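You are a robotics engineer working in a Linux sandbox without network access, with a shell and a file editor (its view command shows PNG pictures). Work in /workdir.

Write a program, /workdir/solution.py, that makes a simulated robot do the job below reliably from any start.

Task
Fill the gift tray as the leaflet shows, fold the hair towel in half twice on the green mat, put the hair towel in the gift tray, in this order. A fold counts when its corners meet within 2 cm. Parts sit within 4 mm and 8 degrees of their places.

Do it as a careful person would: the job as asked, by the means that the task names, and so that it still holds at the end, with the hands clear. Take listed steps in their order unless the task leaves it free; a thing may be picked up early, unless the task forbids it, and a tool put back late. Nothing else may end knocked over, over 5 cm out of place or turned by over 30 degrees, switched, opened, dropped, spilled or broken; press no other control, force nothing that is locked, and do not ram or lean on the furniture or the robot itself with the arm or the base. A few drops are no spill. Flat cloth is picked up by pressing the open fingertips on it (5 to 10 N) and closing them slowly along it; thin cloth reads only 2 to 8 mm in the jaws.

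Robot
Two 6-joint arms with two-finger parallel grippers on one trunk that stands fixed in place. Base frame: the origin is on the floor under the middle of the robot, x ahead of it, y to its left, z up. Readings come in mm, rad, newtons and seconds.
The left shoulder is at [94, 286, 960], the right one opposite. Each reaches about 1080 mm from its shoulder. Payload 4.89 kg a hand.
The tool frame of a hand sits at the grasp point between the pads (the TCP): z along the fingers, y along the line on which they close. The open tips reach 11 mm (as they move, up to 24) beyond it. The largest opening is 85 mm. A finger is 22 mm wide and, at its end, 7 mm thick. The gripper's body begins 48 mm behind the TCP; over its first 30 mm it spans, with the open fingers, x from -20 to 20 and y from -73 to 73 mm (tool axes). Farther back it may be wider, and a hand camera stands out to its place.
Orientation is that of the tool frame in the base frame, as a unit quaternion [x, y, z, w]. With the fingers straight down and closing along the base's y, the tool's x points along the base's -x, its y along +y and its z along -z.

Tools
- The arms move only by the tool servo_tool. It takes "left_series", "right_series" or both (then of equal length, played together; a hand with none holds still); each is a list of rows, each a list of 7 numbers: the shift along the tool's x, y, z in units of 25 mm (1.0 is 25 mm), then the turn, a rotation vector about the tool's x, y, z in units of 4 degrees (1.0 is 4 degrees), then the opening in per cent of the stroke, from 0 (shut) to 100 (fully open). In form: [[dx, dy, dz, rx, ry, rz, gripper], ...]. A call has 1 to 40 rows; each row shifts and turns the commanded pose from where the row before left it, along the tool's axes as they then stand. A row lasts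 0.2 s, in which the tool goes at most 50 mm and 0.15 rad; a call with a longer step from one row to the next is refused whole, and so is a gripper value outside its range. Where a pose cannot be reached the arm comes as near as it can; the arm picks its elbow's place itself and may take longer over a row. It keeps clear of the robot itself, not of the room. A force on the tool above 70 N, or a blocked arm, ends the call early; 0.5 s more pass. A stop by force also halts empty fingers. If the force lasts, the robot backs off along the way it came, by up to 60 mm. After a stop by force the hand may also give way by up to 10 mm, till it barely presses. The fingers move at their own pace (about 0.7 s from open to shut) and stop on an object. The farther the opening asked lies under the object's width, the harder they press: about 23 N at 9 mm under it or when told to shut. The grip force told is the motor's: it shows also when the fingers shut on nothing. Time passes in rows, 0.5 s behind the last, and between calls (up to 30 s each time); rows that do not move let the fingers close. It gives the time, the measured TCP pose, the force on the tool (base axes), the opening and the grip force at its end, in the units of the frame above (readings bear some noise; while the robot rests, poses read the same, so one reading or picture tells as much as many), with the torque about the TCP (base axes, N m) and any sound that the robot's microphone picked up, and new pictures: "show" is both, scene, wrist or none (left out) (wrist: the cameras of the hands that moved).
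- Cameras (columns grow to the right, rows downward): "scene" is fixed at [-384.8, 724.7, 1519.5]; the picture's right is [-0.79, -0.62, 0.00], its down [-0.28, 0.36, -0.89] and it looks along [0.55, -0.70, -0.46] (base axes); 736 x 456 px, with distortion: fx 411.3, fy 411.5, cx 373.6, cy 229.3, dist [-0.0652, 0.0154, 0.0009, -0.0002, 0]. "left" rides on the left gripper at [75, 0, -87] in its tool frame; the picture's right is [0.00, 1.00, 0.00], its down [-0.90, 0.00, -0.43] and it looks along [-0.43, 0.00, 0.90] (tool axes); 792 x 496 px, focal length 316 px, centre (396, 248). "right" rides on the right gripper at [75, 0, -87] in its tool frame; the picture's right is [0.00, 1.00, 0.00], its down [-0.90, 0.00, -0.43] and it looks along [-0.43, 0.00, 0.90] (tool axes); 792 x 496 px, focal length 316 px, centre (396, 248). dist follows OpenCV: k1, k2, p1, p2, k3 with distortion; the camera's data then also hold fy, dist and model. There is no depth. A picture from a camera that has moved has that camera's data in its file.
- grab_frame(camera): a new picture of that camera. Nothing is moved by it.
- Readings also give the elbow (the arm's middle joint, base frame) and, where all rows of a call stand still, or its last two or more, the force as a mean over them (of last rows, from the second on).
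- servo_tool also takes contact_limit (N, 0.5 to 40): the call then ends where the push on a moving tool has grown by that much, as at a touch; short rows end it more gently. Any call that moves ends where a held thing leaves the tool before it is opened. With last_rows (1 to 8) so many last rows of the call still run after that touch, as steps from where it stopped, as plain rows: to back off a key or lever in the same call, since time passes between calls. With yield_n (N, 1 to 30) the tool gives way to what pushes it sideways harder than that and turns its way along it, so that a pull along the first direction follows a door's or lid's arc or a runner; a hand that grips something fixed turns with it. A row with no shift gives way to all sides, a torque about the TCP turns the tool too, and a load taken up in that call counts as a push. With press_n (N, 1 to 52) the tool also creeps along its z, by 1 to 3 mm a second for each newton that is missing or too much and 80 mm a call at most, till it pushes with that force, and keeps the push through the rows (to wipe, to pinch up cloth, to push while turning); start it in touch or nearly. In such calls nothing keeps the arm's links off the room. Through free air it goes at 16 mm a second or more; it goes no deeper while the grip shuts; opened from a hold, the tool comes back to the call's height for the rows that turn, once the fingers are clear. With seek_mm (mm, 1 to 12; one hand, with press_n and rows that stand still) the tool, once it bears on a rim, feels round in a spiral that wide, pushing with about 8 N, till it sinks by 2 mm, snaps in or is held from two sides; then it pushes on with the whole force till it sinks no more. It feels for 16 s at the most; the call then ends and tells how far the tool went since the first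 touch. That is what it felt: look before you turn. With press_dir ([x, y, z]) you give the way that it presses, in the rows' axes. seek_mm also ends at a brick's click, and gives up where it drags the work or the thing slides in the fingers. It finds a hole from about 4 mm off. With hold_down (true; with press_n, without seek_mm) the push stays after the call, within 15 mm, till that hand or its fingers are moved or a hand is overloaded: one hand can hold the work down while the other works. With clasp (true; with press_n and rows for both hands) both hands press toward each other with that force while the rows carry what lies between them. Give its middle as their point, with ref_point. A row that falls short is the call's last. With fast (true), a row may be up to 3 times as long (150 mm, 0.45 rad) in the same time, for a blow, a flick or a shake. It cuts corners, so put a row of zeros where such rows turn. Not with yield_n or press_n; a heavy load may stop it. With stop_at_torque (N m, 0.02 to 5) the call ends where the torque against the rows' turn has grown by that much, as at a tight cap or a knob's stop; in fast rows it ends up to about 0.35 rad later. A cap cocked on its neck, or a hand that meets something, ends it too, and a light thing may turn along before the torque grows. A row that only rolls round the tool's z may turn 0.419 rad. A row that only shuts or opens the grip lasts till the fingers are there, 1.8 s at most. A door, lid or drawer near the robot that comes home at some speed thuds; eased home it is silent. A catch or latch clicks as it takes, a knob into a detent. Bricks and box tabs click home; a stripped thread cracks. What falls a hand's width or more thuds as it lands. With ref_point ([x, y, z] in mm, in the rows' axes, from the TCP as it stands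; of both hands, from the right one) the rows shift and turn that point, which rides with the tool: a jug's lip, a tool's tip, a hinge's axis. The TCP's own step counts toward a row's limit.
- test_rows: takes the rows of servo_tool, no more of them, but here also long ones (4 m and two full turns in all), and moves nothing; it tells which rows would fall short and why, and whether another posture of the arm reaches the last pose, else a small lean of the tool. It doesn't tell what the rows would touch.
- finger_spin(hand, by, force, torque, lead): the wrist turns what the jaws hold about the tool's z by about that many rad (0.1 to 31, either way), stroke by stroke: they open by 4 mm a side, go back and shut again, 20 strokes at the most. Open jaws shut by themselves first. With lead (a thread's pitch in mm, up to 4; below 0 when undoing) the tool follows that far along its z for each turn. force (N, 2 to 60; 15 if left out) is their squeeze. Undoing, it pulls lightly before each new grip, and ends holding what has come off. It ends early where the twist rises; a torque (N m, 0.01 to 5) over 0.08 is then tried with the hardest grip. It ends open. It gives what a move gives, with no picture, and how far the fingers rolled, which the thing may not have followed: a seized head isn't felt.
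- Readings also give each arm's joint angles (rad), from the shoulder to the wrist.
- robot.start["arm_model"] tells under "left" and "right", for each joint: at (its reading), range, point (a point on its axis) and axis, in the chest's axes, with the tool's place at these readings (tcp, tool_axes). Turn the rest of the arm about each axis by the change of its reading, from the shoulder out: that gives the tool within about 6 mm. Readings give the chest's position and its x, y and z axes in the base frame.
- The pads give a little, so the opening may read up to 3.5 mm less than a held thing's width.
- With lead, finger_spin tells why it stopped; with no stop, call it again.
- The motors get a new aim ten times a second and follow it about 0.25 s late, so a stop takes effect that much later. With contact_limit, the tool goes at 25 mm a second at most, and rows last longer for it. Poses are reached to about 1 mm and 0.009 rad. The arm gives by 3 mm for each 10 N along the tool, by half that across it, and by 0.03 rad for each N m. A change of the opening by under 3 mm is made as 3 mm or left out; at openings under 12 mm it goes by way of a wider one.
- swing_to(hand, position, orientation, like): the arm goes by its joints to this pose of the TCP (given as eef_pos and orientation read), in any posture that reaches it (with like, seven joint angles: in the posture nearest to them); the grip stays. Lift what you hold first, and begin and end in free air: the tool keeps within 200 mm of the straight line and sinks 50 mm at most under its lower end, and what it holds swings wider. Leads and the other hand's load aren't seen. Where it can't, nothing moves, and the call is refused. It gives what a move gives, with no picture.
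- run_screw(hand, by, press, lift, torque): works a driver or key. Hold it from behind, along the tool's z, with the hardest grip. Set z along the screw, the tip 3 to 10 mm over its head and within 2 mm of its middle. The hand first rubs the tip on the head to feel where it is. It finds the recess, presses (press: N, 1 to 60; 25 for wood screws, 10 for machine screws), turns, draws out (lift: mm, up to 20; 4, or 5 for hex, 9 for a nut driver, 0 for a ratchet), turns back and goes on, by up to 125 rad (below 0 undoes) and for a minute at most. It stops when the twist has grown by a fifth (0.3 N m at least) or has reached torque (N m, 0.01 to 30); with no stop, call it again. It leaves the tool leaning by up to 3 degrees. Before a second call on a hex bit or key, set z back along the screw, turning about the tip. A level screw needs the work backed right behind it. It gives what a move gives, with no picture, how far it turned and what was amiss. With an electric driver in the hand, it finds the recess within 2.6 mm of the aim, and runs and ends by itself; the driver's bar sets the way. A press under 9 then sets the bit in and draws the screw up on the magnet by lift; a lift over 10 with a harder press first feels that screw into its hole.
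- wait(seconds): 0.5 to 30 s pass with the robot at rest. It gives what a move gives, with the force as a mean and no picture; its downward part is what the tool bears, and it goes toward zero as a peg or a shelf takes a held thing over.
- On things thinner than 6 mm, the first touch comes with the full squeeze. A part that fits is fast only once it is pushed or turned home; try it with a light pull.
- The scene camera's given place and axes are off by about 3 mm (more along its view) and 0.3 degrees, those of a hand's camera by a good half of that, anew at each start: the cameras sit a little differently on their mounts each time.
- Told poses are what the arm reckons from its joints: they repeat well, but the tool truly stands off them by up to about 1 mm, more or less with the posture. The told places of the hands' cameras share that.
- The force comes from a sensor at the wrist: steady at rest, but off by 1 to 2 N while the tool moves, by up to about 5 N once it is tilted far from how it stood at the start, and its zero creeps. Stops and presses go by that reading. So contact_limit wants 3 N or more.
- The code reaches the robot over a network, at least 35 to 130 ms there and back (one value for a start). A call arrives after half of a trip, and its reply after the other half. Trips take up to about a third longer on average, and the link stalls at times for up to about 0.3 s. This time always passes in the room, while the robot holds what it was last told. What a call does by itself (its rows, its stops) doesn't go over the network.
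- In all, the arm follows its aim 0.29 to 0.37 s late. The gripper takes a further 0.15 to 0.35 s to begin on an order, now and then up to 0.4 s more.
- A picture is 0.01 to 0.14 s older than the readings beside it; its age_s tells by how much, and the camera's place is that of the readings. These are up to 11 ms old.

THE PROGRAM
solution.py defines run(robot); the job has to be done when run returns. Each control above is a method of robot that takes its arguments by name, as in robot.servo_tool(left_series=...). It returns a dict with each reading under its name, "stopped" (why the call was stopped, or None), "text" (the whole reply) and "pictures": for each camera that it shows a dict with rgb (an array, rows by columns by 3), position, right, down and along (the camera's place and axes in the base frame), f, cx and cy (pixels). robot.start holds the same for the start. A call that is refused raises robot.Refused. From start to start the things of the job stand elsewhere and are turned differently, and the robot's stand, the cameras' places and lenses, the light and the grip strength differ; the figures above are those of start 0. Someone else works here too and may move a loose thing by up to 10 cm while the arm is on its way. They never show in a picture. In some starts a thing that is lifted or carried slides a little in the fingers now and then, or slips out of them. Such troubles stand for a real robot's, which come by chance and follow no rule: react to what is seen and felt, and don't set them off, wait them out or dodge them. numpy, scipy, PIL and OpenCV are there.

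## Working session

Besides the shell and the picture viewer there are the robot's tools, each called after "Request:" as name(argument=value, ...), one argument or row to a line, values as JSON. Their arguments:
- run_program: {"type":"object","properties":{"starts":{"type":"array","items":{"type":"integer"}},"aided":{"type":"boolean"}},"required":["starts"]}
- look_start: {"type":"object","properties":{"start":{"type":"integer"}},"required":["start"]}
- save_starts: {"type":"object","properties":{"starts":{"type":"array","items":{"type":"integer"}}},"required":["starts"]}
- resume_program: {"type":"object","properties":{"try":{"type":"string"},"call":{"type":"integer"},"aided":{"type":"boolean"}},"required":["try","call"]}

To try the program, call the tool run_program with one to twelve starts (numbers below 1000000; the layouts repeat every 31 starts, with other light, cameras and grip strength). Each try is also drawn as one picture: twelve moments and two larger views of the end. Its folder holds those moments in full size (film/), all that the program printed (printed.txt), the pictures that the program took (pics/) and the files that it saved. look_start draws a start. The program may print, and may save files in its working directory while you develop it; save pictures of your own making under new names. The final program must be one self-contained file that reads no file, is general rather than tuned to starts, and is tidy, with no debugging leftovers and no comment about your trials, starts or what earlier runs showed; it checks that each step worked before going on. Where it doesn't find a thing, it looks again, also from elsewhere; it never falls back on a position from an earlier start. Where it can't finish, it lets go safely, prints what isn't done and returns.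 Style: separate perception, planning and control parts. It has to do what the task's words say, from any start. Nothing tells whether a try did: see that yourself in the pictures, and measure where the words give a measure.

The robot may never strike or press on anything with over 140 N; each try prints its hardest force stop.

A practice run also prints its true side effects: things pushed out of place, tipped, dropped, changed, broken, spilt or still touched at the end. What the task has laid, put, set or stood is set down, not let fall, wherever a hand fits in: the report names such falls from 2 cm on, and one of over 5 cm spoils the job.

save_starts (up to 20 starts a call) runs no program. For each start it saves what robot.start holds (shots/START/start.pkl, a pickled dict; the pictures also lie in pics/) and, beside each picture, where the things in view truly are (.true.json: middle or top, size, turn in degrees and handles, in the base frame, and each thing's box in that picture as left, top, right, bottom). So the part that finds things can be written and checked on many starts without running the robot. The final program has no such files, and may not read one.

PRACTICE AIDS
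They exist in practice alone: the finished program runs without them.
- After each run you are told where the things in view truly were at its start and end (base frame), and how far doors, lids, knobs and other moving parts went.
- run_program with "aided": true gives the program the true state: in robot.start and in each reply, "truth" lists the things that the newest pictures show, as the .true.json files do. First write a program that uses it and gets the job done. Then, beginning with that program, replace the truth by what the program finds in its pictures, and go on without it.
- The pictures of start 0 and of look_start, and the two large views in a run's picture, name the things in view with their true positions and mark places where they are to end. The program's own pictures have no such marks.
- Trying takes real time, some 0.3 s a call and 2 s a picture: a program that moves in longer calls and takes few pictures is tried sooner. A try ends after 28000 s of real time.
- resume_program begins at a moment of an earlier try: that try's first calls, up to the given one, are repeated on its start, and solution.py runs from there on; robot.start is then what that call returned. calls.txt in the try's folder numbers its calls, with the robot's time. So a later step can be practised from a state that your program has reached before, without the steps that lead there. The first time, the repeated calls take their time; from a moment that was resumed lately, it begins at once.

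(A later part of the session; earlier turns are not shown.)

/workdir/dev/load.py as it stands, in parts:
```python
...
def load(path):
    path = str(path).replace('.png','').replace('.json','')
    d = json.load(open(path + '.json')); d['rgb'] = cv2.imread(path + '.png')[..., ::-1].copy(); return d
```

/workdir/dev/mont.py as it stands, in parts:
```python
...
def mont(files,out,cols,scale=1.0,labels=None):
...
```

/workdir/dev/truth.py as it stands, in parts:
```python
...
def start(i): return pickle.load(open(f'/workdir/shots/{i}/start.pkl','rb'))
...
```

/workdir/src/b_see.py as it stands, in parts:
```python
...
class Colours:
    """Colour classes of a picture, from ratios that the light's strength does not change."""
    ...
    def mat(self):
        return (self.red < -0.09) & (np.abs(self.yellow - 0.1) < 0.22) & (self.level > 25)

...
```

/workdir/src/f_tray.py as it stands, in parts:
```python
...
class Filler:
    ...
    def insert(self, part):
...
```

```bash
cd /workdir && cat dev/x_cloth.py dev/x_common.py dev/e16.py; cat dev/truth.py dev/load.py dev/mont.py; ls runs | tail -5; ls runs/030_start17 runs/030_start17/pics; cat runs/030_start17/printed.txt; cat runs/030_start28/printed.txt
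```

```text
def look(b, x=760, y=-155, z=1020, name=None):
    b.move({h: [b.aim[h].shifted([0, 0, max(0, 860 - b.aim[h].p[2])]) if b.aim[h].p[2] < 860 else b.aim[h]] for h in HANDS})
    b.move({'left': [Pose(np.array([640, 230, 950.]), tool_axes(0, 0))], 'right': [Pose(np.array([x, y, z]), tool_axes(0, D(-15)))]}, speed=240)
    b.picture('right', name)
def spread(b):
    c = b.corners()
    L = Pose(at(c[2][:2] + [-14, -4], 770), tool_axes(D(-30), D(22))); R = Pose(at(c[1][:2] + [-12, 12], 770), tool_axes(D(10), D(5)))
    b.move({'left': [Pose(at(L.p + [-30, 60, 0], 900), L.R)], 'right': [Pose(at(R.p, 900), R.R)]}, speed=240)
    grab(b, {'left': L, 'right': R}, 36)
    def go(pts, speed, **k): glide(b, {'left': [(x, -155 + w, z) for x, z, w in pts], 'right': [(x, -155 - w, z) for x, z, w in pts]}, speed, **k)
    b.move({'left': [Pose(at(L.p, 850), L.R)], 'right': [Pose(at(R.p, 850), R.R)]})
    go([(740, 1070, 150), (560, 1030, 190)], 150, ends={'left': tool_axes(D(-45), D(20)), 'right': tool_axes(D(45), D(20))})
    go([(640, 1003, 190), (700, 965, 190), (885, 790, 190), (905, 775, 190)], 130)
    b.work_jaws({h: 30 for h in HANDS}, rows=1, rest=1)
    look(b, name='flat'); tw(b, 'flat')
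FLAT = np.array([[656, -368, 747], [929, -358, 751], [921, 45, 753], [649, 49, 745.]])
def spread_of(b):
    c = b.corners(); return np.round(c[1:] - c[0]).astype(int).tolist(), [round(max(length((p - q)[:n]) for p in c for q in c)) for n in (2, 3)]
def strip(b):
    c = np.array([[657, -365, 745], [657, -364, 752], [650, 49, 752], [650, 52, 746.]]) if FAKE(b.robot) else b.corners()
    A, B = (c[2] + c[3])[:2] / 2, (c[0] + c[1])[:2] / 2; v = unit(A - B); u = -leftward(v)
    return A, B, u, v
def top(b, o, name=None):
    b.move({'right': [b.aim['right'].shifted([0, 0, 60]), Pose(at(o + [85, 0], 930), tool_axes(0, D(-15)))]}, speed=240); b.picture('right', name)
def arc(b, h, P, T, lift, R1, n=12):
    s = np.linspace(0, 1, n + 1)[1:]; p = b.aim[h].p
    glide(b, {h: [at(p[:2] + (T[:2] - p[:2]) * (1 - np.cos(np.pi * k)) / 2, p[2] + (T[2] - p[2]) * k + lift * np.sin(np.pi * k)) for k in s]}, 130, ends={h: R1})


def grab2(b, P, opening, lean, z=786, rows=8, press=7):
    b.move({h: [Pose(at(p.p, 840), p.R), Pose(at(p.p, z), p.R)] for h, p in P.items()}, jaws={h: opening for h in P}, speed=150)
    for h, p in P.items(): Hands.play(b, {h: [Pose(at(p.p, z - 5 * (k + 1)), p.R) for k in range(2 if FAKE(b.robot) else 7)]}, contact_limit=4)
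    ops = list(np.linspace(opening, 0, rows + 1)[1:]) + [0, 0]; late = [opening] + ops[:-1]
    b.play({h: [b.aim[h].shifted(at(lean * (opening - max(o, 10)) / 2, 0)) for o in late] for h in P}, {h: ops for h in P}, press_n=press)
def arcs(b, T, lift, R1, n=12):
    s = np.linspace(0, 1, n + 1)[1:]
    glide(b, {h: [at(b.aim[h].p[:2] + (t[:2] - b.aim[h].p[:2]) * (1 - np.cos(np.pi * k)) / 2, b.aim[h].p[2] + (t[2] - b.aim[h].p[2]) * k + lift * np.sin(np.pi * k)) for k in s] for h, t in T.items()}, 130, ends=R1)
def let_go(b, hs, w, opening):
    b.play({h: [b.aim[h].shifted([0, 0, z]) for z in (0, 3, 6, 6)] for h in hs}, {h: [20] + [opening] * 3 for h in hs})
    b.move({h: [b.aim[h].shifted(at(40 * w, 8)), b.aim[h].shifted(at(40 * w, 60))] for h in hs}, speed=100)
def fold1_over(b, opening, inset, short, sigma):
    c = FLAT if FAKE(b.robot) else b.corners()
    v = unit((c[3] - c[0])[:2]); u = -leftward(v); a = bearing(u); d = opening / 2 + 6
    P = {'left': Pose(at(c[2][:2] - inset * v - d * u, 770), tool_axes(a - np.pi / 2, D(20))), 'right': Pose(at(c[1][:2] + inset * v - d * u, 770), tool_axes(a + np.pi / 2, D(10)))}
    b.move({h: [Pose(at(P[h].p, 880), P[h].R)] for h in HANDS}, speed=240)
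    grab2(b, P, opening, -u, z=780); tw(b, 'pinch1')
    mid = (c[0] + c[3])[:2] / 2 + short * u - sigma * v; half = length((P['left'].p - P['right'].p)[:2]) / 2 + 2
    arcs(b, {'left': at(mid + half * v, 772), 'right': at(mid - half * v, 772)}, 85, {h: turn(at(v, 0), -D(45)) @ P[h].R for h in HANDS})
    b.picture('right'); let_go(b, HANDS, -u, 24)
    look(b, x=800, name='fold1'); tw(b, 'FOLD1')
def over_cross(b, opening, margin, side, roll, short, zl=784):
    A, B, u, v = strip(b); d = opening / 2 + margin; w = -v
    P = Pose(at(A + d * w + side * u, 770), tool_axes(bearing(u)))
    b.move({'left': [Pose(np.array([640, 480, 1000.]), tool_axes(0, 0))], 'right': [Pose(at(P.p, 900), P.R)]}, speed=240)
    grab2(b, {'right': P}, opening, w); _, B, _, _ = strip(b)
    arcs(b, {'right': at(B - short * w + side * u, zl)}, 130, {'right': turn(at(u, 0), D(roll)) @ P.R})
    let_go(b, ['right'], w, 30)
    top(b, B + 100 * v + 65 * u); print('FOLD2', spread_of(b))
    b.move({'right': [Pose(np.array([640, -480, 1000.]), tool_axes(0, 0))]}, speed=240)
    return u, v
def drag(b, u, v, beta, depth, roll=45, opening=42, end=35, z=812, side=65):
    c = b.corners()[:, :2].mean(0) if not FAKE(b.robot) else np.array([660, -360.])
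    e = c + side * u + 207 * v; s, k = np.sin(D(roll)), np.cos(D(roll))
    R = turn(at(u, 0), -D(roll)) @ tool_axes(bearing(u)); low = at(beta * k * v, -s)
    z0 = 742 + (opening / 2 + 7) * s + 21 * k; tip = opening / 2 * k - 21 * s
    b.move({'left': [Pose(at(e + 50 * v, 900), R), Pose(at(e + (20 - tip) * v, z0 + 8), R)]}, jaws={'left': opening}, speed=240)
    Hands.play(b, {'left': [Pose(at(e + (20 - tip) * v, z0 + 8 - 4 * k), R) for k in range(1, 5)]}, contact_limit=3)
    b.move({'left': [b.aim['left'].shifted(at(-(20 + depth) * v, 1))]}, speed=60); b.picture('left'); print(' at spine', spread_of(b))
    p0 = b.aim['left']; ops = list(np.linspace(opening, 0, 7)[1:]) + [0] * 3; late = [opening] + ops[:-1]
    b.play({'left': [p0.shifted(low * (opening - max(o, 12)) / 2 + [0, 0, (opening - max(o, 12)) / 12]) for o in late]}, {'left': ops})
    b.picture('left'); print(' shut', b.opening('left'), spread_of(b))
    q = b.aim['left'].p[:2]; bay = np.array([864, 235.]) - (65 - side) * u
    glide(b, {'left': [at(q + 10 * v, 790), at([bay[0] + 10, -40], 790), at([bay[0], 50], z)]}, 100); print(' before wall', b.opening('left'), spread_of(b))
    glide(b, {'left': [at(bay + 100 * v, z)]}, 100); print(' over', spread_of(b))
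    glide(b, {'left': [at(bay + 88 * v, 783)]}, 60, ends={'left': turn(at(u, 0), -D(end)) @ tool_axes(bearing(u))}); print(' down', spread_of(b))
    p0 = b.aim['left']; b.play({'left': [p0.shifted([0, 0, z]) for z in (0, 2, 4, 4)]}, {'left': [20, 24, 24, 24]})
    b.move({'left': [b.aim['left'].shifted(at(15 * v, 26)), b.aim['left'].shifted(at(25 * v, 90)), Pose(np.array([890, 235, 930.]), tool_axes(0, D(-8)))]}, speed=100); b.picture('left'); tw(b, 'BAY'); print('   spread', spread_of(b))
def rel(b, tag):
    c = b.corners(); print(tag, np.round(c[1:, :2] - c[0, :2]).astype(int).tolist(), 'S', round(max(length((p - q)[:2]) for p in c for q in c)))
def xproj(pic, P):
    d = np.asarray(P, float) - np.array(pic['position']); z = d @ np.array(pic['along'])
    return np.stack([pic['f'] * (d @ np.array(pic['right'])) / z + pic['cx'], pic['f'] * (d @ np.array(pic['down'])) / z + pic['cy']], -1)
def spine_end(b, pic, c, u, v):
    if FAKE(b.robot): return c + 207 * v
    s = np.arange(150, 270.); out = []
    for k in (-15, 0, 15):
        q = xproj(pic, [at(c + k * u + t * v, 756) for t in s]).astype(int)
        px = pic['rgb'][np.clip(q[:, 1], 0, 495), np.clip(q[:, 0], 0, 791)].astype(int)
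        out.append(s[np.argmax(px[:, 1] > px[:, 0] * 1.08)])
    return c + np.median(out) * v
def fold1_skew(b, phi, opening=36, roll=50, shift=2, inset=14):
    c = FLAT if FAKE(b.robot) else b.corners()
    mL, mR = (c[2] + c[3])[:2] / 2, (c[0] + c[1])[:2] / 2; v = unit(mL - mR); u = -leftward(v); a = bearing(u)
    P = {'left': Pose(at(mL - inset * v + shift * u, 770), tool_axes(a - np.pi / 2, D(8))), 'right': Pose(at(mR + inset * v + shift * u, 770), tool_axes(a + np.pi / 2, D(8)))}
    Q = {h: Pose(p.p, turn(UP, D(phi)) @ p.R) for h, p in P.items()}
    b.move({h: [Pose(at(Q[h].p, 880), Q[h].R)] for h in HANDS}, speed=240)
    grab(b, Q, opening); o = [b.opening(h) for h in HANDS]
    def go(pts, r): glide(b, {h: [at(P[h].p[:2] + s * u, z) for s, z in pts] for h in HANDS}, 120, ends={h: turn(at(v, 0), -D(r)) @ P[h].R for h in HANDS})
    go([(0, 860), (70, 912)], roll / 2)
    go([(20, 885), (-20, 850), (-85, 785), (-105, 772 - roll / 9)], roll)
    b.work_jaws({h: 16 for h in HANDS}, rows=1, rest=1)
    b.move({h: [b.aim[h].shifted(at(-35 * u, 12)), b.aim[h].shifted(at(-45 * u, 80))] for h in HANDS}, speed=100)
    look(b, name='fold1'); c = b.corners(); print('FOLD1', o, '1-0', np.round(c[1] - c[0])[:2].tolist(), '2-3', np.round(c[2] - c[3])[:2].tolist())
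def fold2(b, opening=48, margin=6, side=32, roll=45, short=46, zl=784):
    A, B, u, v = strip(b); d = opening / 2 + margin; w = -v
    if FAKE(b.robot): A, B = A + [125, 0], B + [125, 0]
    P = Pose(at(A + d * w - side * u, 770), tool_axes(bearing(u)))
    b.move({'left': [Pose(np.array([640, 480, 1000.]), tool_axes(0, 0))], 'right': [Pose(at(P.p, 900), P.R)]}, speed=240)
    grab2(b, {'right': P}, opening, w)
    if not FAKE(b.robot): _, B, _, _ = strip(b)
    arcs(b, {'right': at(B - short * w - side * u, zl)}, 130, {'right': turn(at(u, 0), D(roll)) @ P.R})
    let_go(b, ['right'], w, 30)
    b.move({'right': [b.aim['right'].shifted([0, 0, 60]), Pose(at(B + 150 * v + 10 * u, 930), tool_axes(0, D(-15)))]}, speed=240); pic = b.picture('right', 'fold2'); rel(b, 'FOLD2')
    c = b.corners()[:, :2].mean(0) if not FAKE(b.robot) else B
    e = spine_end(b, pic, c - 66 * u, u, v)
    b.move({'right': [Pose(np.array([640, -480, 1000.]), tool_axes(0, 0))]}, speed=240)
    return e, u, v
def rolled(u, r): return turn(at(u, 0), -D(r)) @ tool_axes(bearing(u))
def take(b, e, u, v, beta=-1, depth=8, roll=45, opening=42):
    s, k = np.sin(D(roll)), np.cos(D(roll)); R = rolled(u, roll); low = at(beta * k * v, -s)
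    z0 = 742 + (opening / 2 + 7) * s + 21 * k; tip = opening / 2 * k - 21 * s
    b.move({'left': [Pose(at(e + 50 * v, 900), R), Pose(at(e + (20 - tip) * v, z0 + 8), R)]}, jaws={'left': opening}, speed=240)
    Hands.play(b, {'left': [Pose(at(e + (20 - tip) * v, z0 + 8 - 4 * k), R) for k in range(1, 5)]}, contact_limit=3)
    b.move({'left': [b.aim['left'].shifted(at(-(20 + depth) * v, 1))]}, speed=60)
    p0 = b.aim['left']; ops = list(np.linspace(opening, 0, 7)[1:]) + [0] * 3; late = [opening] + ops[:-1]
    b.play({'left': [p0.shifted(low * (opening - max(o, 12)) / 2 + [0, 0, (opening - max(o, 12)) / 12]) for o in late]}, {'left': ops})
    b.picture('left'); rel(b, f" shut {b.opening('left')}")
def release(b, v):
    p0 = b.aim['left']; b.play({'left': [p0.shifted([0, 0, z]) for z in (0, 2, 4, 4)]}, {'left': [20, 24, 24, 24]})
    b.move({'left': [b.aim['left'].shifted(at(15 * v, 26)), b.aim['left'].shifted(at(25 * v, 90)), Pose(np.array([890, 235, 930.]), tool_axes(0, D(-8)))]}, speed=100); b.picture('left', 'bay'); rel(b, 'BAY')
def drag_in(b, u, v, cross, z, end=35):
    U, V = np.array([1., 0]), np.array([0., 1]); q = b.aim['left'].p[:2]; bay = np.array([864, 235.])
    glide(b, {'left': [at(q + 10 * v, 790), at([bay[0] + 10, -40], 795), at([bay[0], 50], z)]}, 100, ends={'left': rolled(U, cross)}); rel(b, ' before')
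    glide(b, {'left': [at(bay + 100 * V, z)]}, 100); rel(b, ' over')
    glide(b, {'left': [at(bay + 88 * V, 783)]}, 60, ends={'left': rolled(U, end)}); release(b, V)
def hang_in(b, u, v, roll, end=35):
    U, V = np.array([1., 0]), np.array([0., 1]); q = b.aim['left'].p[:2]; bay = np.array([864, 235.])
    glide(b, {'left': [at(q + 10 * v, 790), at(q + 130 * v, 800), at(q + 100 * v, 900), at(q + 60 * v, 985), at(q + 70 * v, 1025)]}, 120, ends={'left': rolled(U, roll)}); rel(b, ' up')
    glide(b, {'left': [at(bay - 100 * V + [-10, 0], 1020), at(bay - 100 * V, 990)]}, 100); b.robot.wait(seconds=1)
    glide(b, {'left': [at(bay - 95 * V, 965), at(bay - 50 * V, 915), at(bay + 60 * V, 810), at(bay + 88 * V, 783)]}, 80, ends={'left': rolled(U, end)}); rel(b, ' down'); release(b, V)


import pickle, time
D = np.radians
FAKE = lambda r: type(r).__name__ == 'Fake'
MODEL = {"left": {"at": [-0.24958, 0.08587, 0.0, 1.67115, 1.75702, 1.57149, -0.25203], "range": [[-2.96706, 2.96706], [-1.65806, 1.95477], [0.0, 0.0], [0.03491, 2.86234], [-1.15192, 4.76475], [-2.96706, 2.96706], [-3.05433, 3.05433]], "point": [[60.0, 420.0, 0.0], [94.1, 286.3, 0.0], [94.1, 286.3, 0.0], [97.1, 422.2, 423.4], [470.3, 517.4, 350.9], [501.7, 394.3, 350.9], [598.6, 419.1, 250.9]], "axis": [[0.0, 0.0, -1.0], [-0.2471, 0.969, 0.0], [0.0, 0.0, 0.0], [-0.2471, 0.969, 0.0], [0.2471, -0.969, 0.0], [0.969, 0.2471, 0.0001], [0.0, -0.0008, 1.0]], "slides": [False, False, False, False, False, False, False], "tcp": [598.6, 419.2, 108.8], "tool_axes": [[-1.0, 0.0023, 0.0001], [0.0023, 1.0, 0.0008], [0.0, 0.0008, -1.0]]}, "right": {"at": [0.28693, 0.14416, 0.0, 1.65161, 1.79647, 1.56905, 0.28519], "range": [[-2.96706, 2.96706], [-1.65806, 1.95477], [0.0, 0.0], [0.03491, 2.86234], [-1.15192, 4.76475], [-2.96706, 2.96706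], [-3.05433, 3.05433]], "point": [[60.0, -420.0, 0.0], [20.9, -287.6, 0.0], [20.9, -287.6, 0.0], [116.6, -396.0, 420.6], [483.1, -287.8, 333.1], [447.1, -166.0, 333.1], [543.0, -137.5, 233.1]], "axis": [[0.0, 0.0, 1.0], [-0.2831, 0.9591, 0.0], [0.0, 0.0, 0.0], [-0.2831, 0.9591, 0.0], [0.2831, -0.9591, 0.0], [-0.9591, -0.2831, -0.0005], [0.0, 0.0018, -1.0]], "slides": [False, False, False, False, False, False, False], "tcp": [543.0, -137.3, 91.1], "tool_axes": [[-1.0, -0.0018, 0.0], [-0.0018, 1.0, 0.0018], [0.0, 0.0018, -1.0]]}}
class XH(Hands):
    def __init__(s, robot):
        super().__init__(robot); s.truth = robot.start.get('truth')
        s.arms = {h: Arm(robot.start.get('arm_model', MODEL)[h], np.array(robot.start['chest position'])) for h in HANDS}
    def play(s, *a, **k):
        ok = super().play(*a, **k)
        if s.reply.get('truth'): s.truth = s.reply['truth']
        if not ok: print('  STOP', s.reply['stopped'][:110])
        for key in s.reply:
            if 'reach' in key or 'short' in key or 'sound' in key or 'heard' in key: print('  NOTE', key, s.reply[key])
        return ok
    def picture(s, cam, name=None):
        rep = s.robot.grab_frame(camera=cam)
        if rep.get('truth'): s.truth = rep['truth']
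        if name: pickle.dump((rep['pictures'][cam], rep.get('truth')), open(name + '.pkl', 'wb'))
        return rep['pictures'][cam]
    def thing(s, name):
        for t in s.truth:
            if t['name'] == name: return t
    def corners(s): return np.array(s.thing('hair towel')['own_corners'])
    def st(s, tag):
        t = s.thing('hair towel')
        print(f"{tag} t={s.reply['time']}", *[f"{h[0]}:{np.round(s.pose(h).p).astype(int).tolist()} F{s.force(h).tolist()} o={s.opening(h)}" for h in HANDS])
        if t: print('     tw', np.array(t['own_corners']).astype(int).tolist(), t['lies_open'], t['top_z'])
    def pinch(s, poses, opening=40, press=7, rows=8, touch=True):
        s.move({h: [Pose(at(p.p, 850), p.R), Pose(at(p.p, 785), p.R)] for h, p in poses.items()}, jaws={h: opening for h in poses})
        for h, p in poses.items():
            s.move({h: [Pose(at(p.p, 750), p.R)]}, speed=25, contact_limit=4)
        s.st('touch')
        s.work_jaws({h: 0 for h in poses}, rows=rows, press_n=press)
def ease(n):
    return [(1 - np.cos(np.pi * (k + 1) / n)) / 2 for k in range(n)]
def smooth_path(points, speed, ramp=4):
    """rows along a polyline with eased start and end"""
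    pts = np.array(points, float); s = np.r_[0, np.cumsum(np.linalg.norm(np.diff(pts, axis=0), axis=1))]
    n = max(2, int(np.ceil(s[-1] / (speed * ROW_TIME))))
    v = np.convolve(np.ones(n), np.hanning(ramp + 2)[1:-1]); u = np.cumsum(v) / v.sum() * s[-1]
    return np.stack([np.interp(u, s, pts[:, k]) for k in range(pts.shape[1])], 1)
def glide(b, pts, speed, ends=None):
    """both/one hand: pts = {hand: [xyz,...]}, orientation blends to ends[hand]"""
    hs = list(pts)
    P = np.hstack([np.vstack([b.aim[h].p] + [np.array(p, float) for p in pts[h]]) for h in hs])
    Q = smooth_path(P, speed * np.sqrt(len(hs)))
    tr = {}
    for k, h in enumerate(hs):
        R1 = (ends or {}).get(h, b.aim[h].R)
        tr[h] = [Pose(q[3*k:3*k+3], b.aim[h].toward(Pose(q[:3], R1), e).R) for q, e in zip(Q, ease(len(Q)))]
    return b.play(tr)
def report(b, tag):
    c = b.corners(); d = lambda i, j: np.round(c[i] - c[j]).astype(int).tolist()
    print(tag, '0-3', d(0, 3), '1-2', d(1, 2), '0-1', d(0, 1), '3-2', d(3, 2))
RADII = np.array([42, 42, 42, 42, 42, 38, 25, 25, 12.])
def segs(A, P):
    s = A.solve(P)
    if s is None: return None
    j, l = s; p, R = P.p, P.R; z = R[:, 2]; inn = l['side'] * np.sign(A.wrist_offset); w2 = l['centre'] - 100 * l['neck']
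    S = [(l['elbow'], l['wrist']), (l['wrist'] - 35 * inn, l['wrist'] + 60 * inn), (l['wrist'], w2), (w2 - 35 * l['neck'], l['centre']), (l['centre'] - 35 * z, l['centre'] + 100 * z),
         (p - 140 * z, p - 70 * z), (p - 50 * z + 30 * R[:, 1], p - 50 * z - 30 * R[:, 1]), (p + R @ [30, 0, -100], p + R @ [75, 0, -95]), (p - 40 * z, p + 10 * z)]
    t = np.linspace(0, 1, 10)[:, None]
    return np.array([a + t * (b - a) for a, b in S])
_play = XH.play
def checked_play(s, tracks, *a, **k):
    n = len(next(iter(tracks.values())))
    for i in range(n):
        S = [segs(s.arms[h], tracks[h][i] if h in tracks else s.aim[h]) for h in HANDS]
        for h, x in zip(HANDS, S):
            if x is None: raise RuntimeError(f'{h} out of reach row {i} {tracks[h][i].p}')
        g = (np.linalg.norm(S[0][:, None, :, None] - S[1][None, :, None, :], axis=-1).min((2, 3)) - RADII[:, None] - RADII[None]).min()
        if g < 3: raise RuntimeError(f'gap {g} row {i}')
    return _play(s, tracks, *a, **k)
XH.play = checked_play
def tw(b, tag):
    c = b.corners().astype(int); print(f"{tag} t={b.reply['time']} o={[b.opening(h) for h in HANDS]} z={[round(b.pose(h).p[2]) for h in HANDS]}", c.tolist(), b.thing('hair towel')['lies_open'], b.thing('hair towel')['top_z'])
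def grab(b, poses, opening, press=7, rows=8, z=780):
    b.move({h: [Pose(at(p.p, 840), p.R), Pose(at(p.p, z), p.R)] for h, p in poses.items()}, jaws={h: opening for h in poses}, speed=150)
    for h, p in poses.items():
        Hands.play(b, {h: [Pose(at(p.p, z - 5 * (k + 1)), p.R) for k in range(2 if FAKE(b.robot) else 7)]}, contact_limit=4)
    b.work_jaws({h: 0 for h in poses}, rows=rows, rest=2, press_n=press)
    if min(b.opening(h) for h in poses) < 1.5:
        b.picture('left'); b.picture('right'); tw(b, 'EMPTY'); raise SystemExit
KEYS = __KEYS__
def run(robot):
    b = XH(robot); k = robot.k if FAKE(robot) else int(np.argmin([length(np.array(robot.start['left_eef_pos']) - q) for q in KEYS])); print('variant', k)
    spread(b)
    fold1_skew(b, *[(10,), (16,), (22,), (28,), (16, 46), (22, 36, 50, 2, 24)][k])
    e, u, v = fold2(b); take(b, e, u, v)
    if k == 0: drag_in(b, u, v, 0, 835)
    if k == 1: drag_in(b, u, v, 20, 870)
    if k == 2: drag_in(b, u, v, 45, 850)
    if k == 3: hang_in(b, u, v, 0)
    if k == 4: drag_in(b, u, v, -20, 840)
    if k == 5: hang_in(b, u, v, 20)
import json,glob,pickle,numpy as np
def things(i):
    T={}
    for f in sorted(glob.glob(f'/workdir/shots/{i}/pics/*.true.json')):
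        for t in json.load(open(f))['things']: T[t['name']+('T' if 'top' in t and 'tray' in t['name'] else '')]=t
    return T
def start(i): return pickle.load(open(f'/workdir/shots/{i}/start.pkl','rb'))
ALL=list(range(40))+[62,93,124,155,186,217,248,279,310,341]
import json, cv2, numpy as np
def load(path):
    path = str(path).replace('.png','').replace('.json','')
    d = json.load(open(path + '.json')); d['rgb'] = cv2.imread(path + '.png')[..., ::-1].copy(); return d
import sys,cv2,numpy as np
def mont(files,out,cols,scale=1.0,labels=None):
    ims=[cv2.imread(f) if isinstance(f,str) else f for f in files]
    h=max(i.shape[0] for i in ims);w=max(i.shape[1] for i in ims)
    w2,h2=int(w*scale),int(h*scale)
    rows=(len(ims)+cols-1)//cols
    M=np.zeros((rows*h2,cols*w2,3),np.uint8)
    for k,i in enumerate(ims):
        j=cv2.resize(i,None,fx=scale,fy=scale,interpolation=cv2.INTER_AREA if scale<1 else cv2.INTER_CUBIC)[:h2,:w2]
        j=j.copy()
        if labels: cv2.putText(j,str(labels[k]),(4,16),0,0.55,(0,0,0),3);cv2.putText(j,str(labels[k]),(4,16),0,0.55,(255,255,255),1)
        r,c=divmod(k,cols);M[r*h2:r*h2+j.shape[0],c*w2:c*w2+j.shape[1]]=j
    cv2.imwrite(out,M)
if __name__=='__main__':
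    out,cols,scale=sys.argv[1],int(sys.argv[2]),float(sys.argv[3])
    fs=sys.argv[4:]
    mont(fs,out,cols,scale,[f.replace('/pics/','/').replace('.png','')[-28:] for f in fs])
029_start93
030_start1
030_start17
030_start20
030_start28
runs/030_start17:
calls.txt
film
film.png
pics
printed.txt
solution.py

runs/030_start17/pics:
000_left.json
000_left.png
000_right.json
000_right.png
000_scene.json
000_scene.png
002_left.json
002_left.png
003_right.json
003_right.png
005_left.json
005_left.png
006_right.json
006_right.png
009_left.json
009_left.png
010_right.json
010_right.png
013_left.json
013_left.png
015_left.json
015_left.png
018_left.json
018_left.png
020_left.json
020_left.png
022_left.json
022_left.png
030_left.json
030_left.png
032_left.json
032_left.png
038_left.json
038_left.png
040_left.json
040_left.png
043_left.json
043_left.png
045_left.json
045_left.png
048_left.json
048_left.png
050_left.json
050_left.png
053_left.json
053_left.png
055_left.json
055_left.png
058_left.json
058_left.png
060_left.json
060_left.png
063_left.json
063_left.png
065_left.json
065_left.png
068_left.json
068_left.png
070_left.json
070_left.png
073_left.json
073_left.png
075_left.json
075_left.png
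078_left.json
078_left.png
080_left.json
080_left.png
083_left.json
083_left.png
085_left.json
085_left.png
088_left.json
088_left.png
090_left.json
090_left.png
093_left.json
093_left.png
095_left.json
095_left.png
098_left.json
098_left.png
100_left.json
100_left.png
102_left.json
102_left.png
105_left.json
105_left.png
mat [852.5  77.5] 90 tray [477.5 132.5] 92
tray 0.16
bottle 0.87 0.48
bottle 0.77 0.24
bottle 1.37 0.5
soap 0.99
tray 0.36
tray 0.37
camera error [-0.02  0.2   0.  ]
bottle 1.01 0.25
seated? [-72.6  39.9]
grip 31.6
tray 0.29
down [0.1 0.2 0.4] [0.2 0.2 1.4] 31.6
bottle 1.48 0.29
seated? [-0.1  0.1]
bottle 0.73 0.0
tray 0.3
bottle 1.5 0.39
bottle -0.0 0.0
bottle 0.81 0.44
soap 1.3
tray 0.3
bottle 1.47 0.39
bottle -0.0 0.0
bottle 0.8 0.44
soap 1.37
tray 0.3
bottle 1.47 0.4
bottle -0.0 0.0
bottle 0.8 0.43
soap 1.39
tray 0.3
bottle 1.47 0.39
bottle -0.0 0.0
bottle 0.8 0.43
soap 1.4
tray 0.3
bottle 1.47 0.4
bottle -0.0 0.0
bottle 0.81 0.43
soap 1.37
SETBACK the conditioner is not to be seen
tray 0.3
bottle 1.47 0.39
bottle -0.0 0.0
bottle 0.8 0.44
soap 1.39
tray 0.3
bottle 1.47 0.39
bottle -0.0 0.0
bottle 0.8 0.44
soap 1.38
tray 0.3
bottle 1.48 0.38
bottle -0.0 0.0
bottle 0.8 0.43
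soap 1.38
tray 0.3
bottle 1.46 0.39
bottle -0.0 0.0
bottle 0.8 0.44
soap 1.39
tray 0.3
bottle 1.48 0.41
bottle -0.0 0.0
bottle 0.81 0.45
soap 1.32
SETBACK the conditioner is not to be seen
tray 0.3
bottle 1.47 0.39
bottle -0.0 0.0
bottle 0.8 0.44
soap 1.39
tray 0.3
bottle 1.47 0.39
bottle -0.0 0.0
bottle 0.8 0.44
soap 1.38
tray 0.3
bottle 1.47 0.4
bottle -0.0 0.0
bottle 0.8 0.44
soap 1.38
tray 0.3
bottle 1.47 0.39
bottle -0.0 0.0
bottle 0.8 0.45
soap 1.38
tray 0.3
bottle 1.46 0.39
bottle -0.0 0.0
bottle 0.8 0.44
soap 1.39
SETBACK the conditioner is not to be seen
tray 0.3
bottle 1.47 0.4
bottle -0.0 0.0
bottle 0.8 0.44
soap 1.38
tray 0.3
bottle 1.47 0.39
bottle -0.0 0.0
bottle 0.8 0.44
soap 1.38
tray 0.3
bottle 1.48 0.4
bottle -0.0 0.0
bottle 0.81 0.45
soap 1.35
tray 0.3
bottle 1.47 0.4
bottle -0.0 0.0
bottle 0.8 0.43
soap 1.38
tray 0.3
bottle 1.47 0.37
bottle -0.0 0.0
bottle 0.8 0.44
soap 1.37
SETBACK the conditioner is not to be seen
tray 0.3
bottle 1.47 0.4
bottle -0.0 0.0
bottle 0.8 0.43
soap 1.39
tray 0.3
bottle 1.46 0.4
bottle -0.0 0.0
bottle 0.8 0.43
soap 1.4
tray 0.3
bottle 1.47 0.4
bottle -0.0 0.0
bottle 0.81 0.44
soap 1.37
tray 0.3
bottle 1.47 0.38
bottle -0.0 0.0
bottle 0.8 0.44
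soap 1.38
tray 0.3
bottle 1.47 0.4
bottle -0.0 0.0
bottle 0.8 0.44
soap 1.38
SETBACK the conditioner is not to be seen
GAVE UP the conditioner is not to be seen
mat [827.5  97.5] 2 tray [882.5 487.5] 2
tray 0.32
bottle 0.66 0.65
bottle 0.72 0.47
bottle 0.75 0.61
soap 1.47
tray 0.37
tray 0.36
camera error [-2.08  0.83  0.  ]
bottle 0.89 0.84
seated? [-94.7  21.1]
grip 31.9
tray 0.3
down [0.1 0.4 6.5] [ 0.6 -0.2  1.3] 31.5
bottle 1.28 0.9
seated? [-0.8  0.1]
bottle 0.73 0.61
seated? [-87.   19.6]
grip 31.5
tray 0.33
down [0.4 0.1 0.2] [0.6 0.  0.7] 31.5
bottle 1.21 0.82
seated? [-0.5 -0.2]
bottle 0.82 0.91
seated? [-83.1 -17.2]
grip 31.5
tray 0.33
down [-0.6  0.8 18.6] [ 0.5  0.3 -0.9] 31.5
bottle 1.34 0.93
seated? [-0.1  0.8]
soap 1.46
seated? [-101.   -15.7]
grip 28.1
tray 0.3
down [ 1.3 -0.4 14.6] [ 0.5  0.2 -0.9] 28.1
soap 1.58
seated? [0.6 0. ]
```

```bash
cd /workdir && cat runs/030_start28/calls.txt | cut -c1-220 | head -120; P=runs/030_start17/pics; python3 dev/mont.py view/a.png 2 1.0 $P/013_left.png $P/020_left.png $P/022_left.png $P/032_left.png $P/038_left.png $P/040_left.png
```

```text
1 1.6 s servo_tool
2 1.7 s grab_frame
3 1.8 s grab_frame
4 5.2 s servo_tool
5 5.3 s grab_frame
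6 9.9 s servo_tool
7 9.9 s grab_frame
8 15.5 s servo_tool
9 15.6 s grab_frame
10 17.4 s servo_tool
11 17.5 s grab_frame
12 18.9 s servo_tool
13 18.9 s grab_frame
14 19.9 s servo_tool
15 22.2 s servo_tool
16 25.1 s servo_tool
17 26.7 s servo_tool
18 28.9 s servo_tool
19 28.9 s grab_frame
20 31.9 s servo_tool
21 32.0 s grab_frame
22 34.1 s servo_tool
23 35.8 s servo_tool
24 37.1 s servo_tool
25 38.2 s servo_tool
26 38.3 s grab_frame
27 40.4 s servo_tool
28 40.5 s grab_frame
29 41.9 s servo_tool
30 41.9 s grab_frame
31 42.9 s servo_tool
32 45.4 s servo_tool
33 48.1 s servo_tool
34 49.6 s servo_tool
35 51.1 s servo_tool
36 51.2 s grab_frame
37 53.3 s servo_tool
38 53.4 s grab_frame
39 55.7 s servo_tool
40 57.4 s servo_tool
41 58.7 s servo_tool
42 59.8 s servo_tool
43 59.9 s grab_frame
44 61.4 s servo_tool
45 61.5 s grab_frame
46 62.9 s servo_tool
47 63.0 s grab_frame
48 64.0 s servo_tool
49 67.3 s servo_tool
50 70.0 s servo_tool
51 71.5 s servo_tool
52 72.8 s servo_tool
53 72.9 s grab_frame
54 75.0 s servo_tool
55 75.0 s grab_frame
56 76.7 s servo_tool
57 78.4 s servo_tool
58 79.5 s servo_tool
59 81.5 s servo_tool
60 81.6 s grab_frame
61 83.9 s servo_tool
62 84.0 s grab_frame
63 86.0 s servo_tool
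64 86.1 s grab_frame
65 87.0 s servo_tool
66 89.3 s servo_tool
67 92.1 s servo_tool
68 93.6 s servo_tool
69 95.3 s servo_tool
70 95.4 s grab_frame
71 97.5 s servo_tool
72 97.6 s grab_frame
73 99.3 s servo_tool
74 101.3 s servo_tool
75 102.6 s servo_tool
76 103.7 s servo_tool
77 103.8 s grab_frame
78 109.5 s servo_tool
79 109.5 s grab_frame
```

View /workdir/view/a.png

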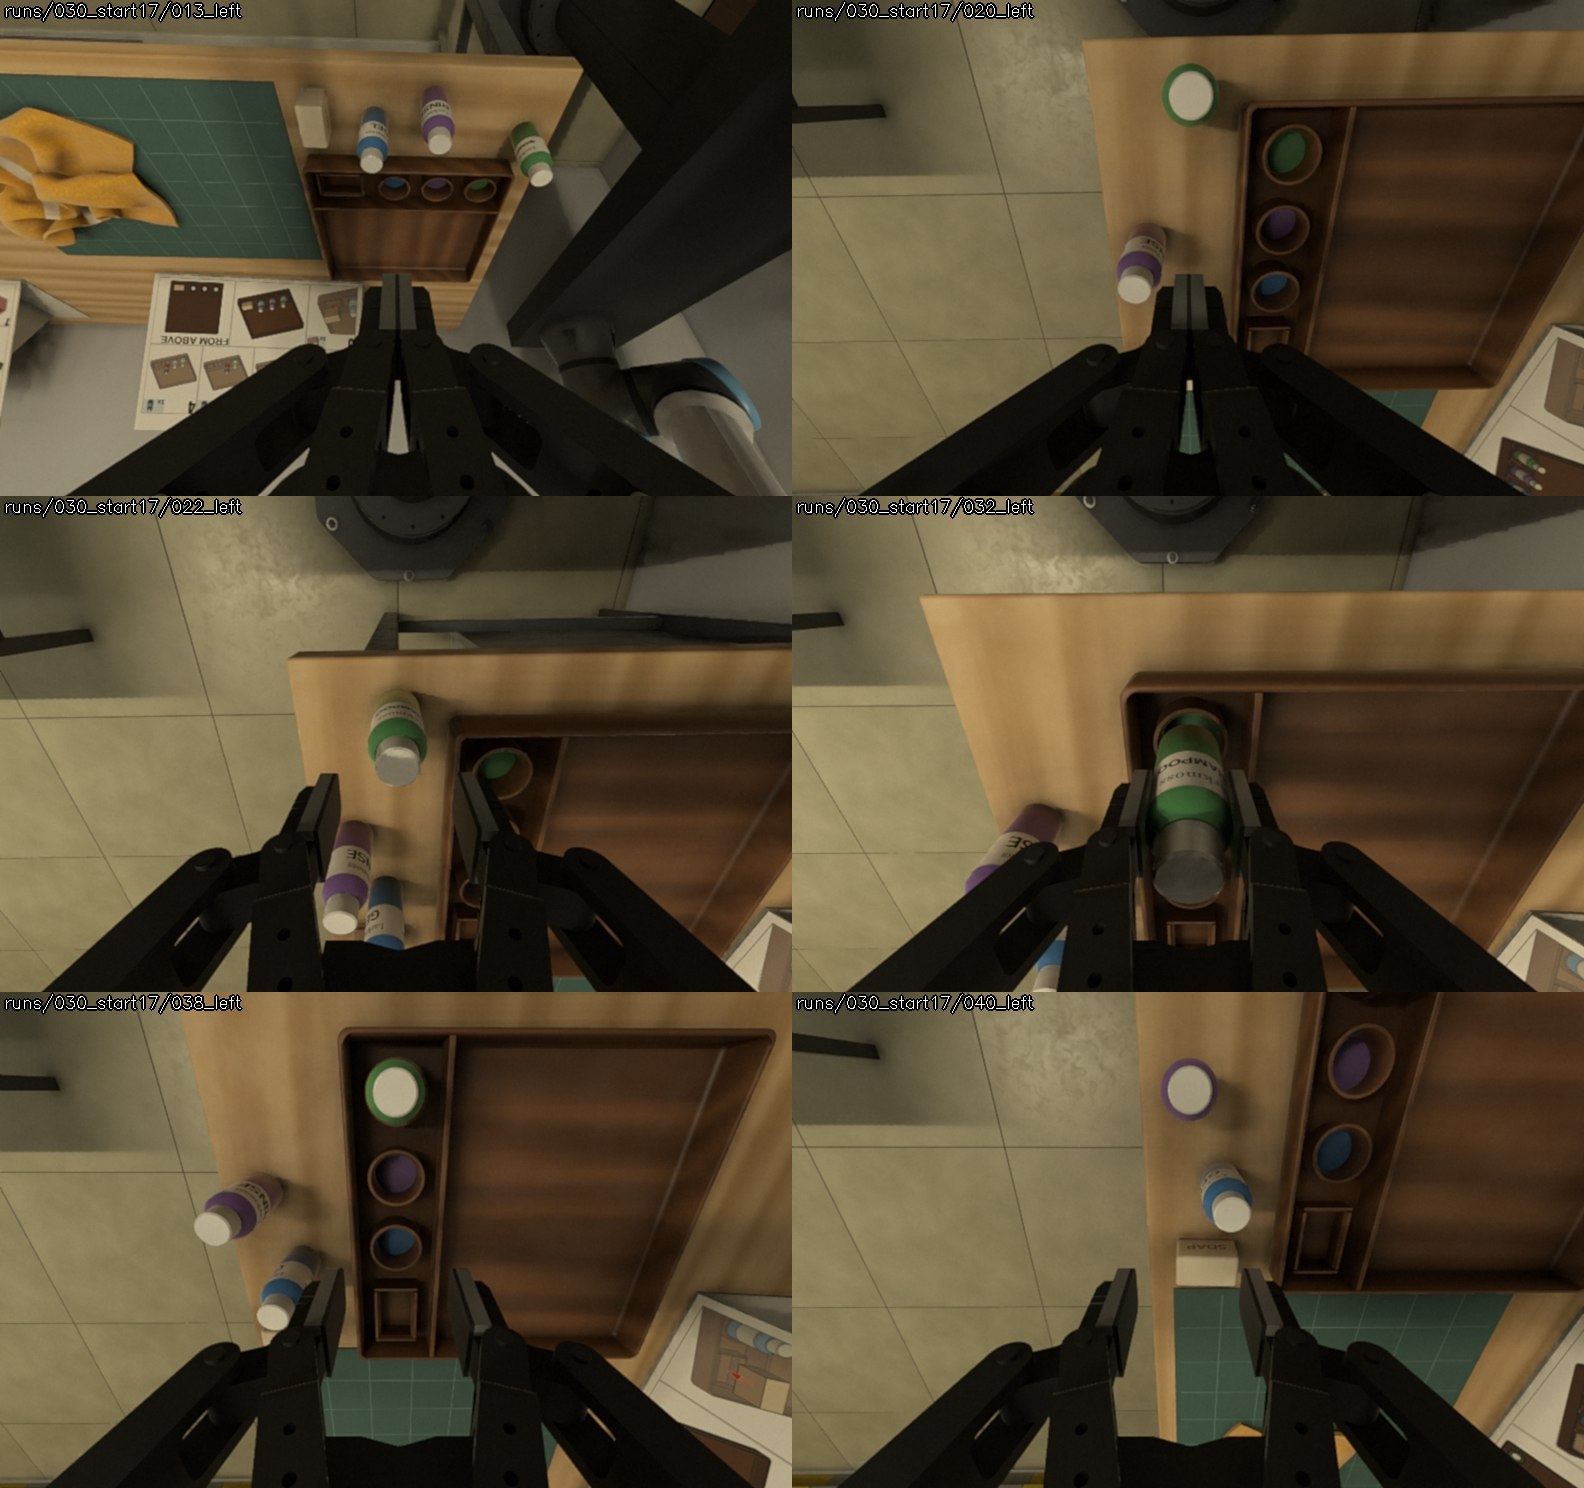

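```bash
cd /workdir && cat > dev/t_col.py <<'E'
import sys; sys.path.insert(0,'dev')
exec(open('src/a_base.py').read()+open('src/b_see.py').read()); note=lambda *a:None
from load import load; from truth import *
im=load('runs/030_start17/pics/040_left')['rgb'].astype(float)
def st(p): p=p.reshape(-1,3).mean(0)+4; return p.round(), np.log(p[0]/p[1]).round(2), np.log(p[1]/p[2]).round(2), cv2.cvtColor(np.float32([[p/255]]),cv2.COLOR_RGB2HSV)[0,0].round(2)
print('cap',st(im[90:105,390:405]),'ring',st(im[92:102,371:374]),'mat',st(im[320:340,520:600]))
R=[]
for i in ALL:
    s=start(i)
    for c in ('left','right','scene'):
        C=Colours(cv2.GaussianBlur(s['pictures'][c]['rgb'].astype(np.float32),(0,0),1)); m=C.mat()
        if m.sum()>3000: R.append((i,c,np.median(C.red[m]),np.median(C.yellow[m]),np.median(C.level[m])))
A=np.array([r[2:] for r in R if r[1]!='scene']); print(len(A),np.percentile(A,[0,5,50,95,100],axis=0).round(2))
print([(r[0],r[1][0],round(float(r[2]),2),round(float(r[3]),2),int(r[4])) for r in R if r[0] in (1,17,20,28,0,31)])
E
python3 dev/t_col.py; P=runs/030_start28/pics; python3 dev/mont.py view/a.png 2 1.0 $P/021_left.png $P/055_left.png $P/060_left.png $P/064_left.png $P/072_left.png $P/077_left.png
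```

```text
cap (array([164., 154., 127.]), np.float64(0.06), np.float64(0.19), array([43.33,  0.22,  0.64], dtype=float32)) ring (array([96., 71., 91.]), np.float64(0.3), np.float64(-0.25), array([3.1184e+02, 2.6000e-01, 3.8000e-01], dtype=float32)) mat (array([54., 66., 53.]), np.float64(-0.22), np.float64(0.23), array([116.12,   0.21,   0.26], dtype=float32))
100 [[-3.4000e-01  4.0000e-02  5.4170e+01]
 [-3.2000e-01  8.0000e-02  7.5730e+01]
 [-2.6000e-01  1.4000e-01  9.9260e+01]
 [-1.7000e-01  2.0000e-01  1.2403e+02]
 [-1.1000e-01  2.2000e-01  1.3735e+02]]
[(0, 'l', -0.23, 0.15, 137), (0, 'r', -0.27, 0.15, 116), (0, 's', -0.26, -0.04, 169), (1, 'l', -0.3, 0.08, 122), (1, 'r', -0.32, 0.1, 98), (1, 's', -0.27, 0.03, 94), (17, 'l', -0.15, 0.21, 76), (17, 'r', -0.23, 0.18, 71), (17, 's', -0.25, -0.02, 144), (20, 'l', -0.26, 0.14, 112), (20, 'r', -0.3, 0.15, 109), (20, 's', -0.27, 0.14, 96), (28, 'l', -0.32, 0.11, 96), (28, 'r', -0.29, 0.1, 113), (28, 's', -0.27, 0.05, 79), (31, 'l', -0.3, 0.12, 82), (31, 'r', -0.27, 0.19, 94), (31, 's', -0.24, -0.06, 95)][ WARN:0@0.009] global loadsave.cpp:275 findDecoder imread_('runs/030_start28/pics/021_left.png'): can't open/read file: check file path/integrity
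[ WARN:0@0.009] global loadsave.cpp:275 findDecoder imread_('runs/030_start28/pics/055_left.png'): can't open/read file: check file path/integrity
[ WARN:0@0.009] global loadsave.cpp:275 findDecoder imread_('runs/030_start28/pics/060_left.png'): can't open/read file: check file path/integrity
[ WARN:0@0.021] global loadsave.cpp:275 findDecoder imread_('runs/030_start28/pics/072_left.png'): can't open/read file: check file path/integrity
Traceback (most recent call last):
  File "/workdir/dev/mont.py", line 17, in <module>
    mont(fs,out,cols,scale,[f.replace('/pics/','/').replace('.png','')[-28:] for f in fs])
    ~~~~^^^^^^^^^^^^^^^^^^^^^^^^^^^^^^^^^^^^^^^^^^^^^^^^^^^^^^^^^^^^^^^^^^^^^^^^^^^^^^^^^^
  File "/workdir/dev/mont.py", line 4, in mont
    h=max(i.shape[0] for i in ims);w=max(i.shape[1] for i in ims)
  File "/workdir/dev/mont.py", line 4, in <genexpr>
    h=max(i.shape[0] for i in ims);w=max(i.shape[1] for i in ims)
          ^^^^^^^
AttributeError: 'NoneType' object has no attribute 'shape'
```

View /workdir/view/a.png

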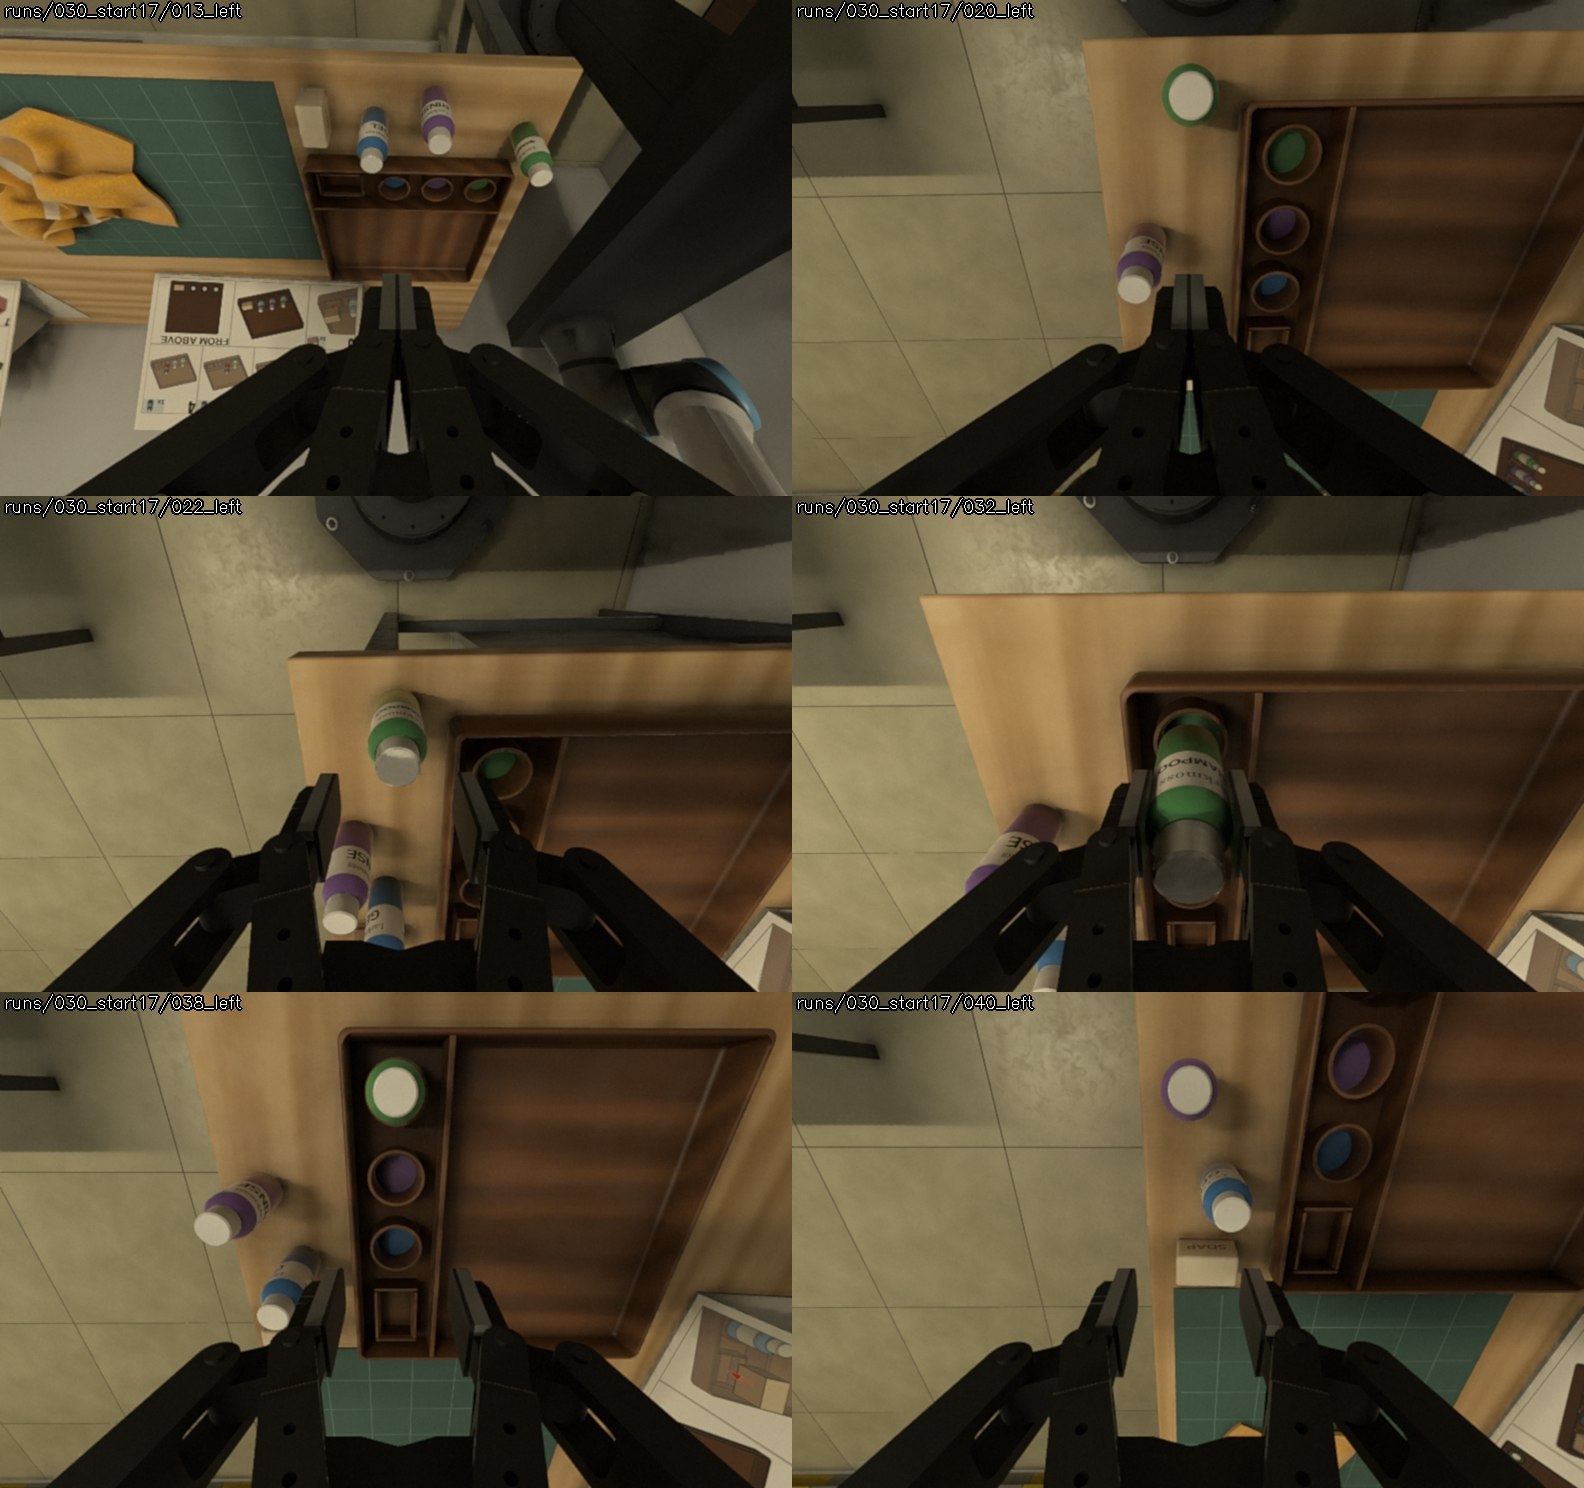

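```bash
cd /workdir && P=runs/030_start28/pics; ls $P/*.png | xargs -n1 basename | tr '\n' ' '; cat > dev/crop.py <<'E'
import sys,cv2; sys.path.insert(0,'/workdir/dev'); from mont import mont
cols,scale=int(sys.argv[1]),float(sys.argv[2]); x0,y0,x1,y1=map(int,sys.argv[3].split(',')); fs=sys.argv[4:]
mont([cv2.imread(f)[y0:y1,x0:x1] for f in fs],'/workdir/view/a.png',cols,scale,[f.replace('/pics/','/').replace('.png','').replace('runs/','').replace('start','')[-20:] for f in fs])
E
python3 - <<'E'
import re
t=open('/workdir/runs/030_start28/calls.txt').read()
E
```

```text
000_left.png 000_right.png 000_scene.png 002_left.png 003_right.png 006_left.png 008_left.png 011_left.png 013_left.png 015_left.png 023_left.png 025_left.png 031_left.png 034_left.png 036_left.png 043_left.png 046_left.png 052_left.png 054_left.png 056_left.png 064_left.png 066_left.png 073_left.png 075_left.png 077_left.png 085_left.png 088_left.png 094_left.png 097_left.png 
```

```bash
cd /workdir && P=runs/030_start28/pics; python3 dev/crop.py 4 1.2 246,150,546,480 $P/025_left.png $P/046_left.png $P/066_left.png $P/088_left.png $P/015_left.png $P/036_left.png $P/056_left.png $P/077_left.png
```

```text
(no output)
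```

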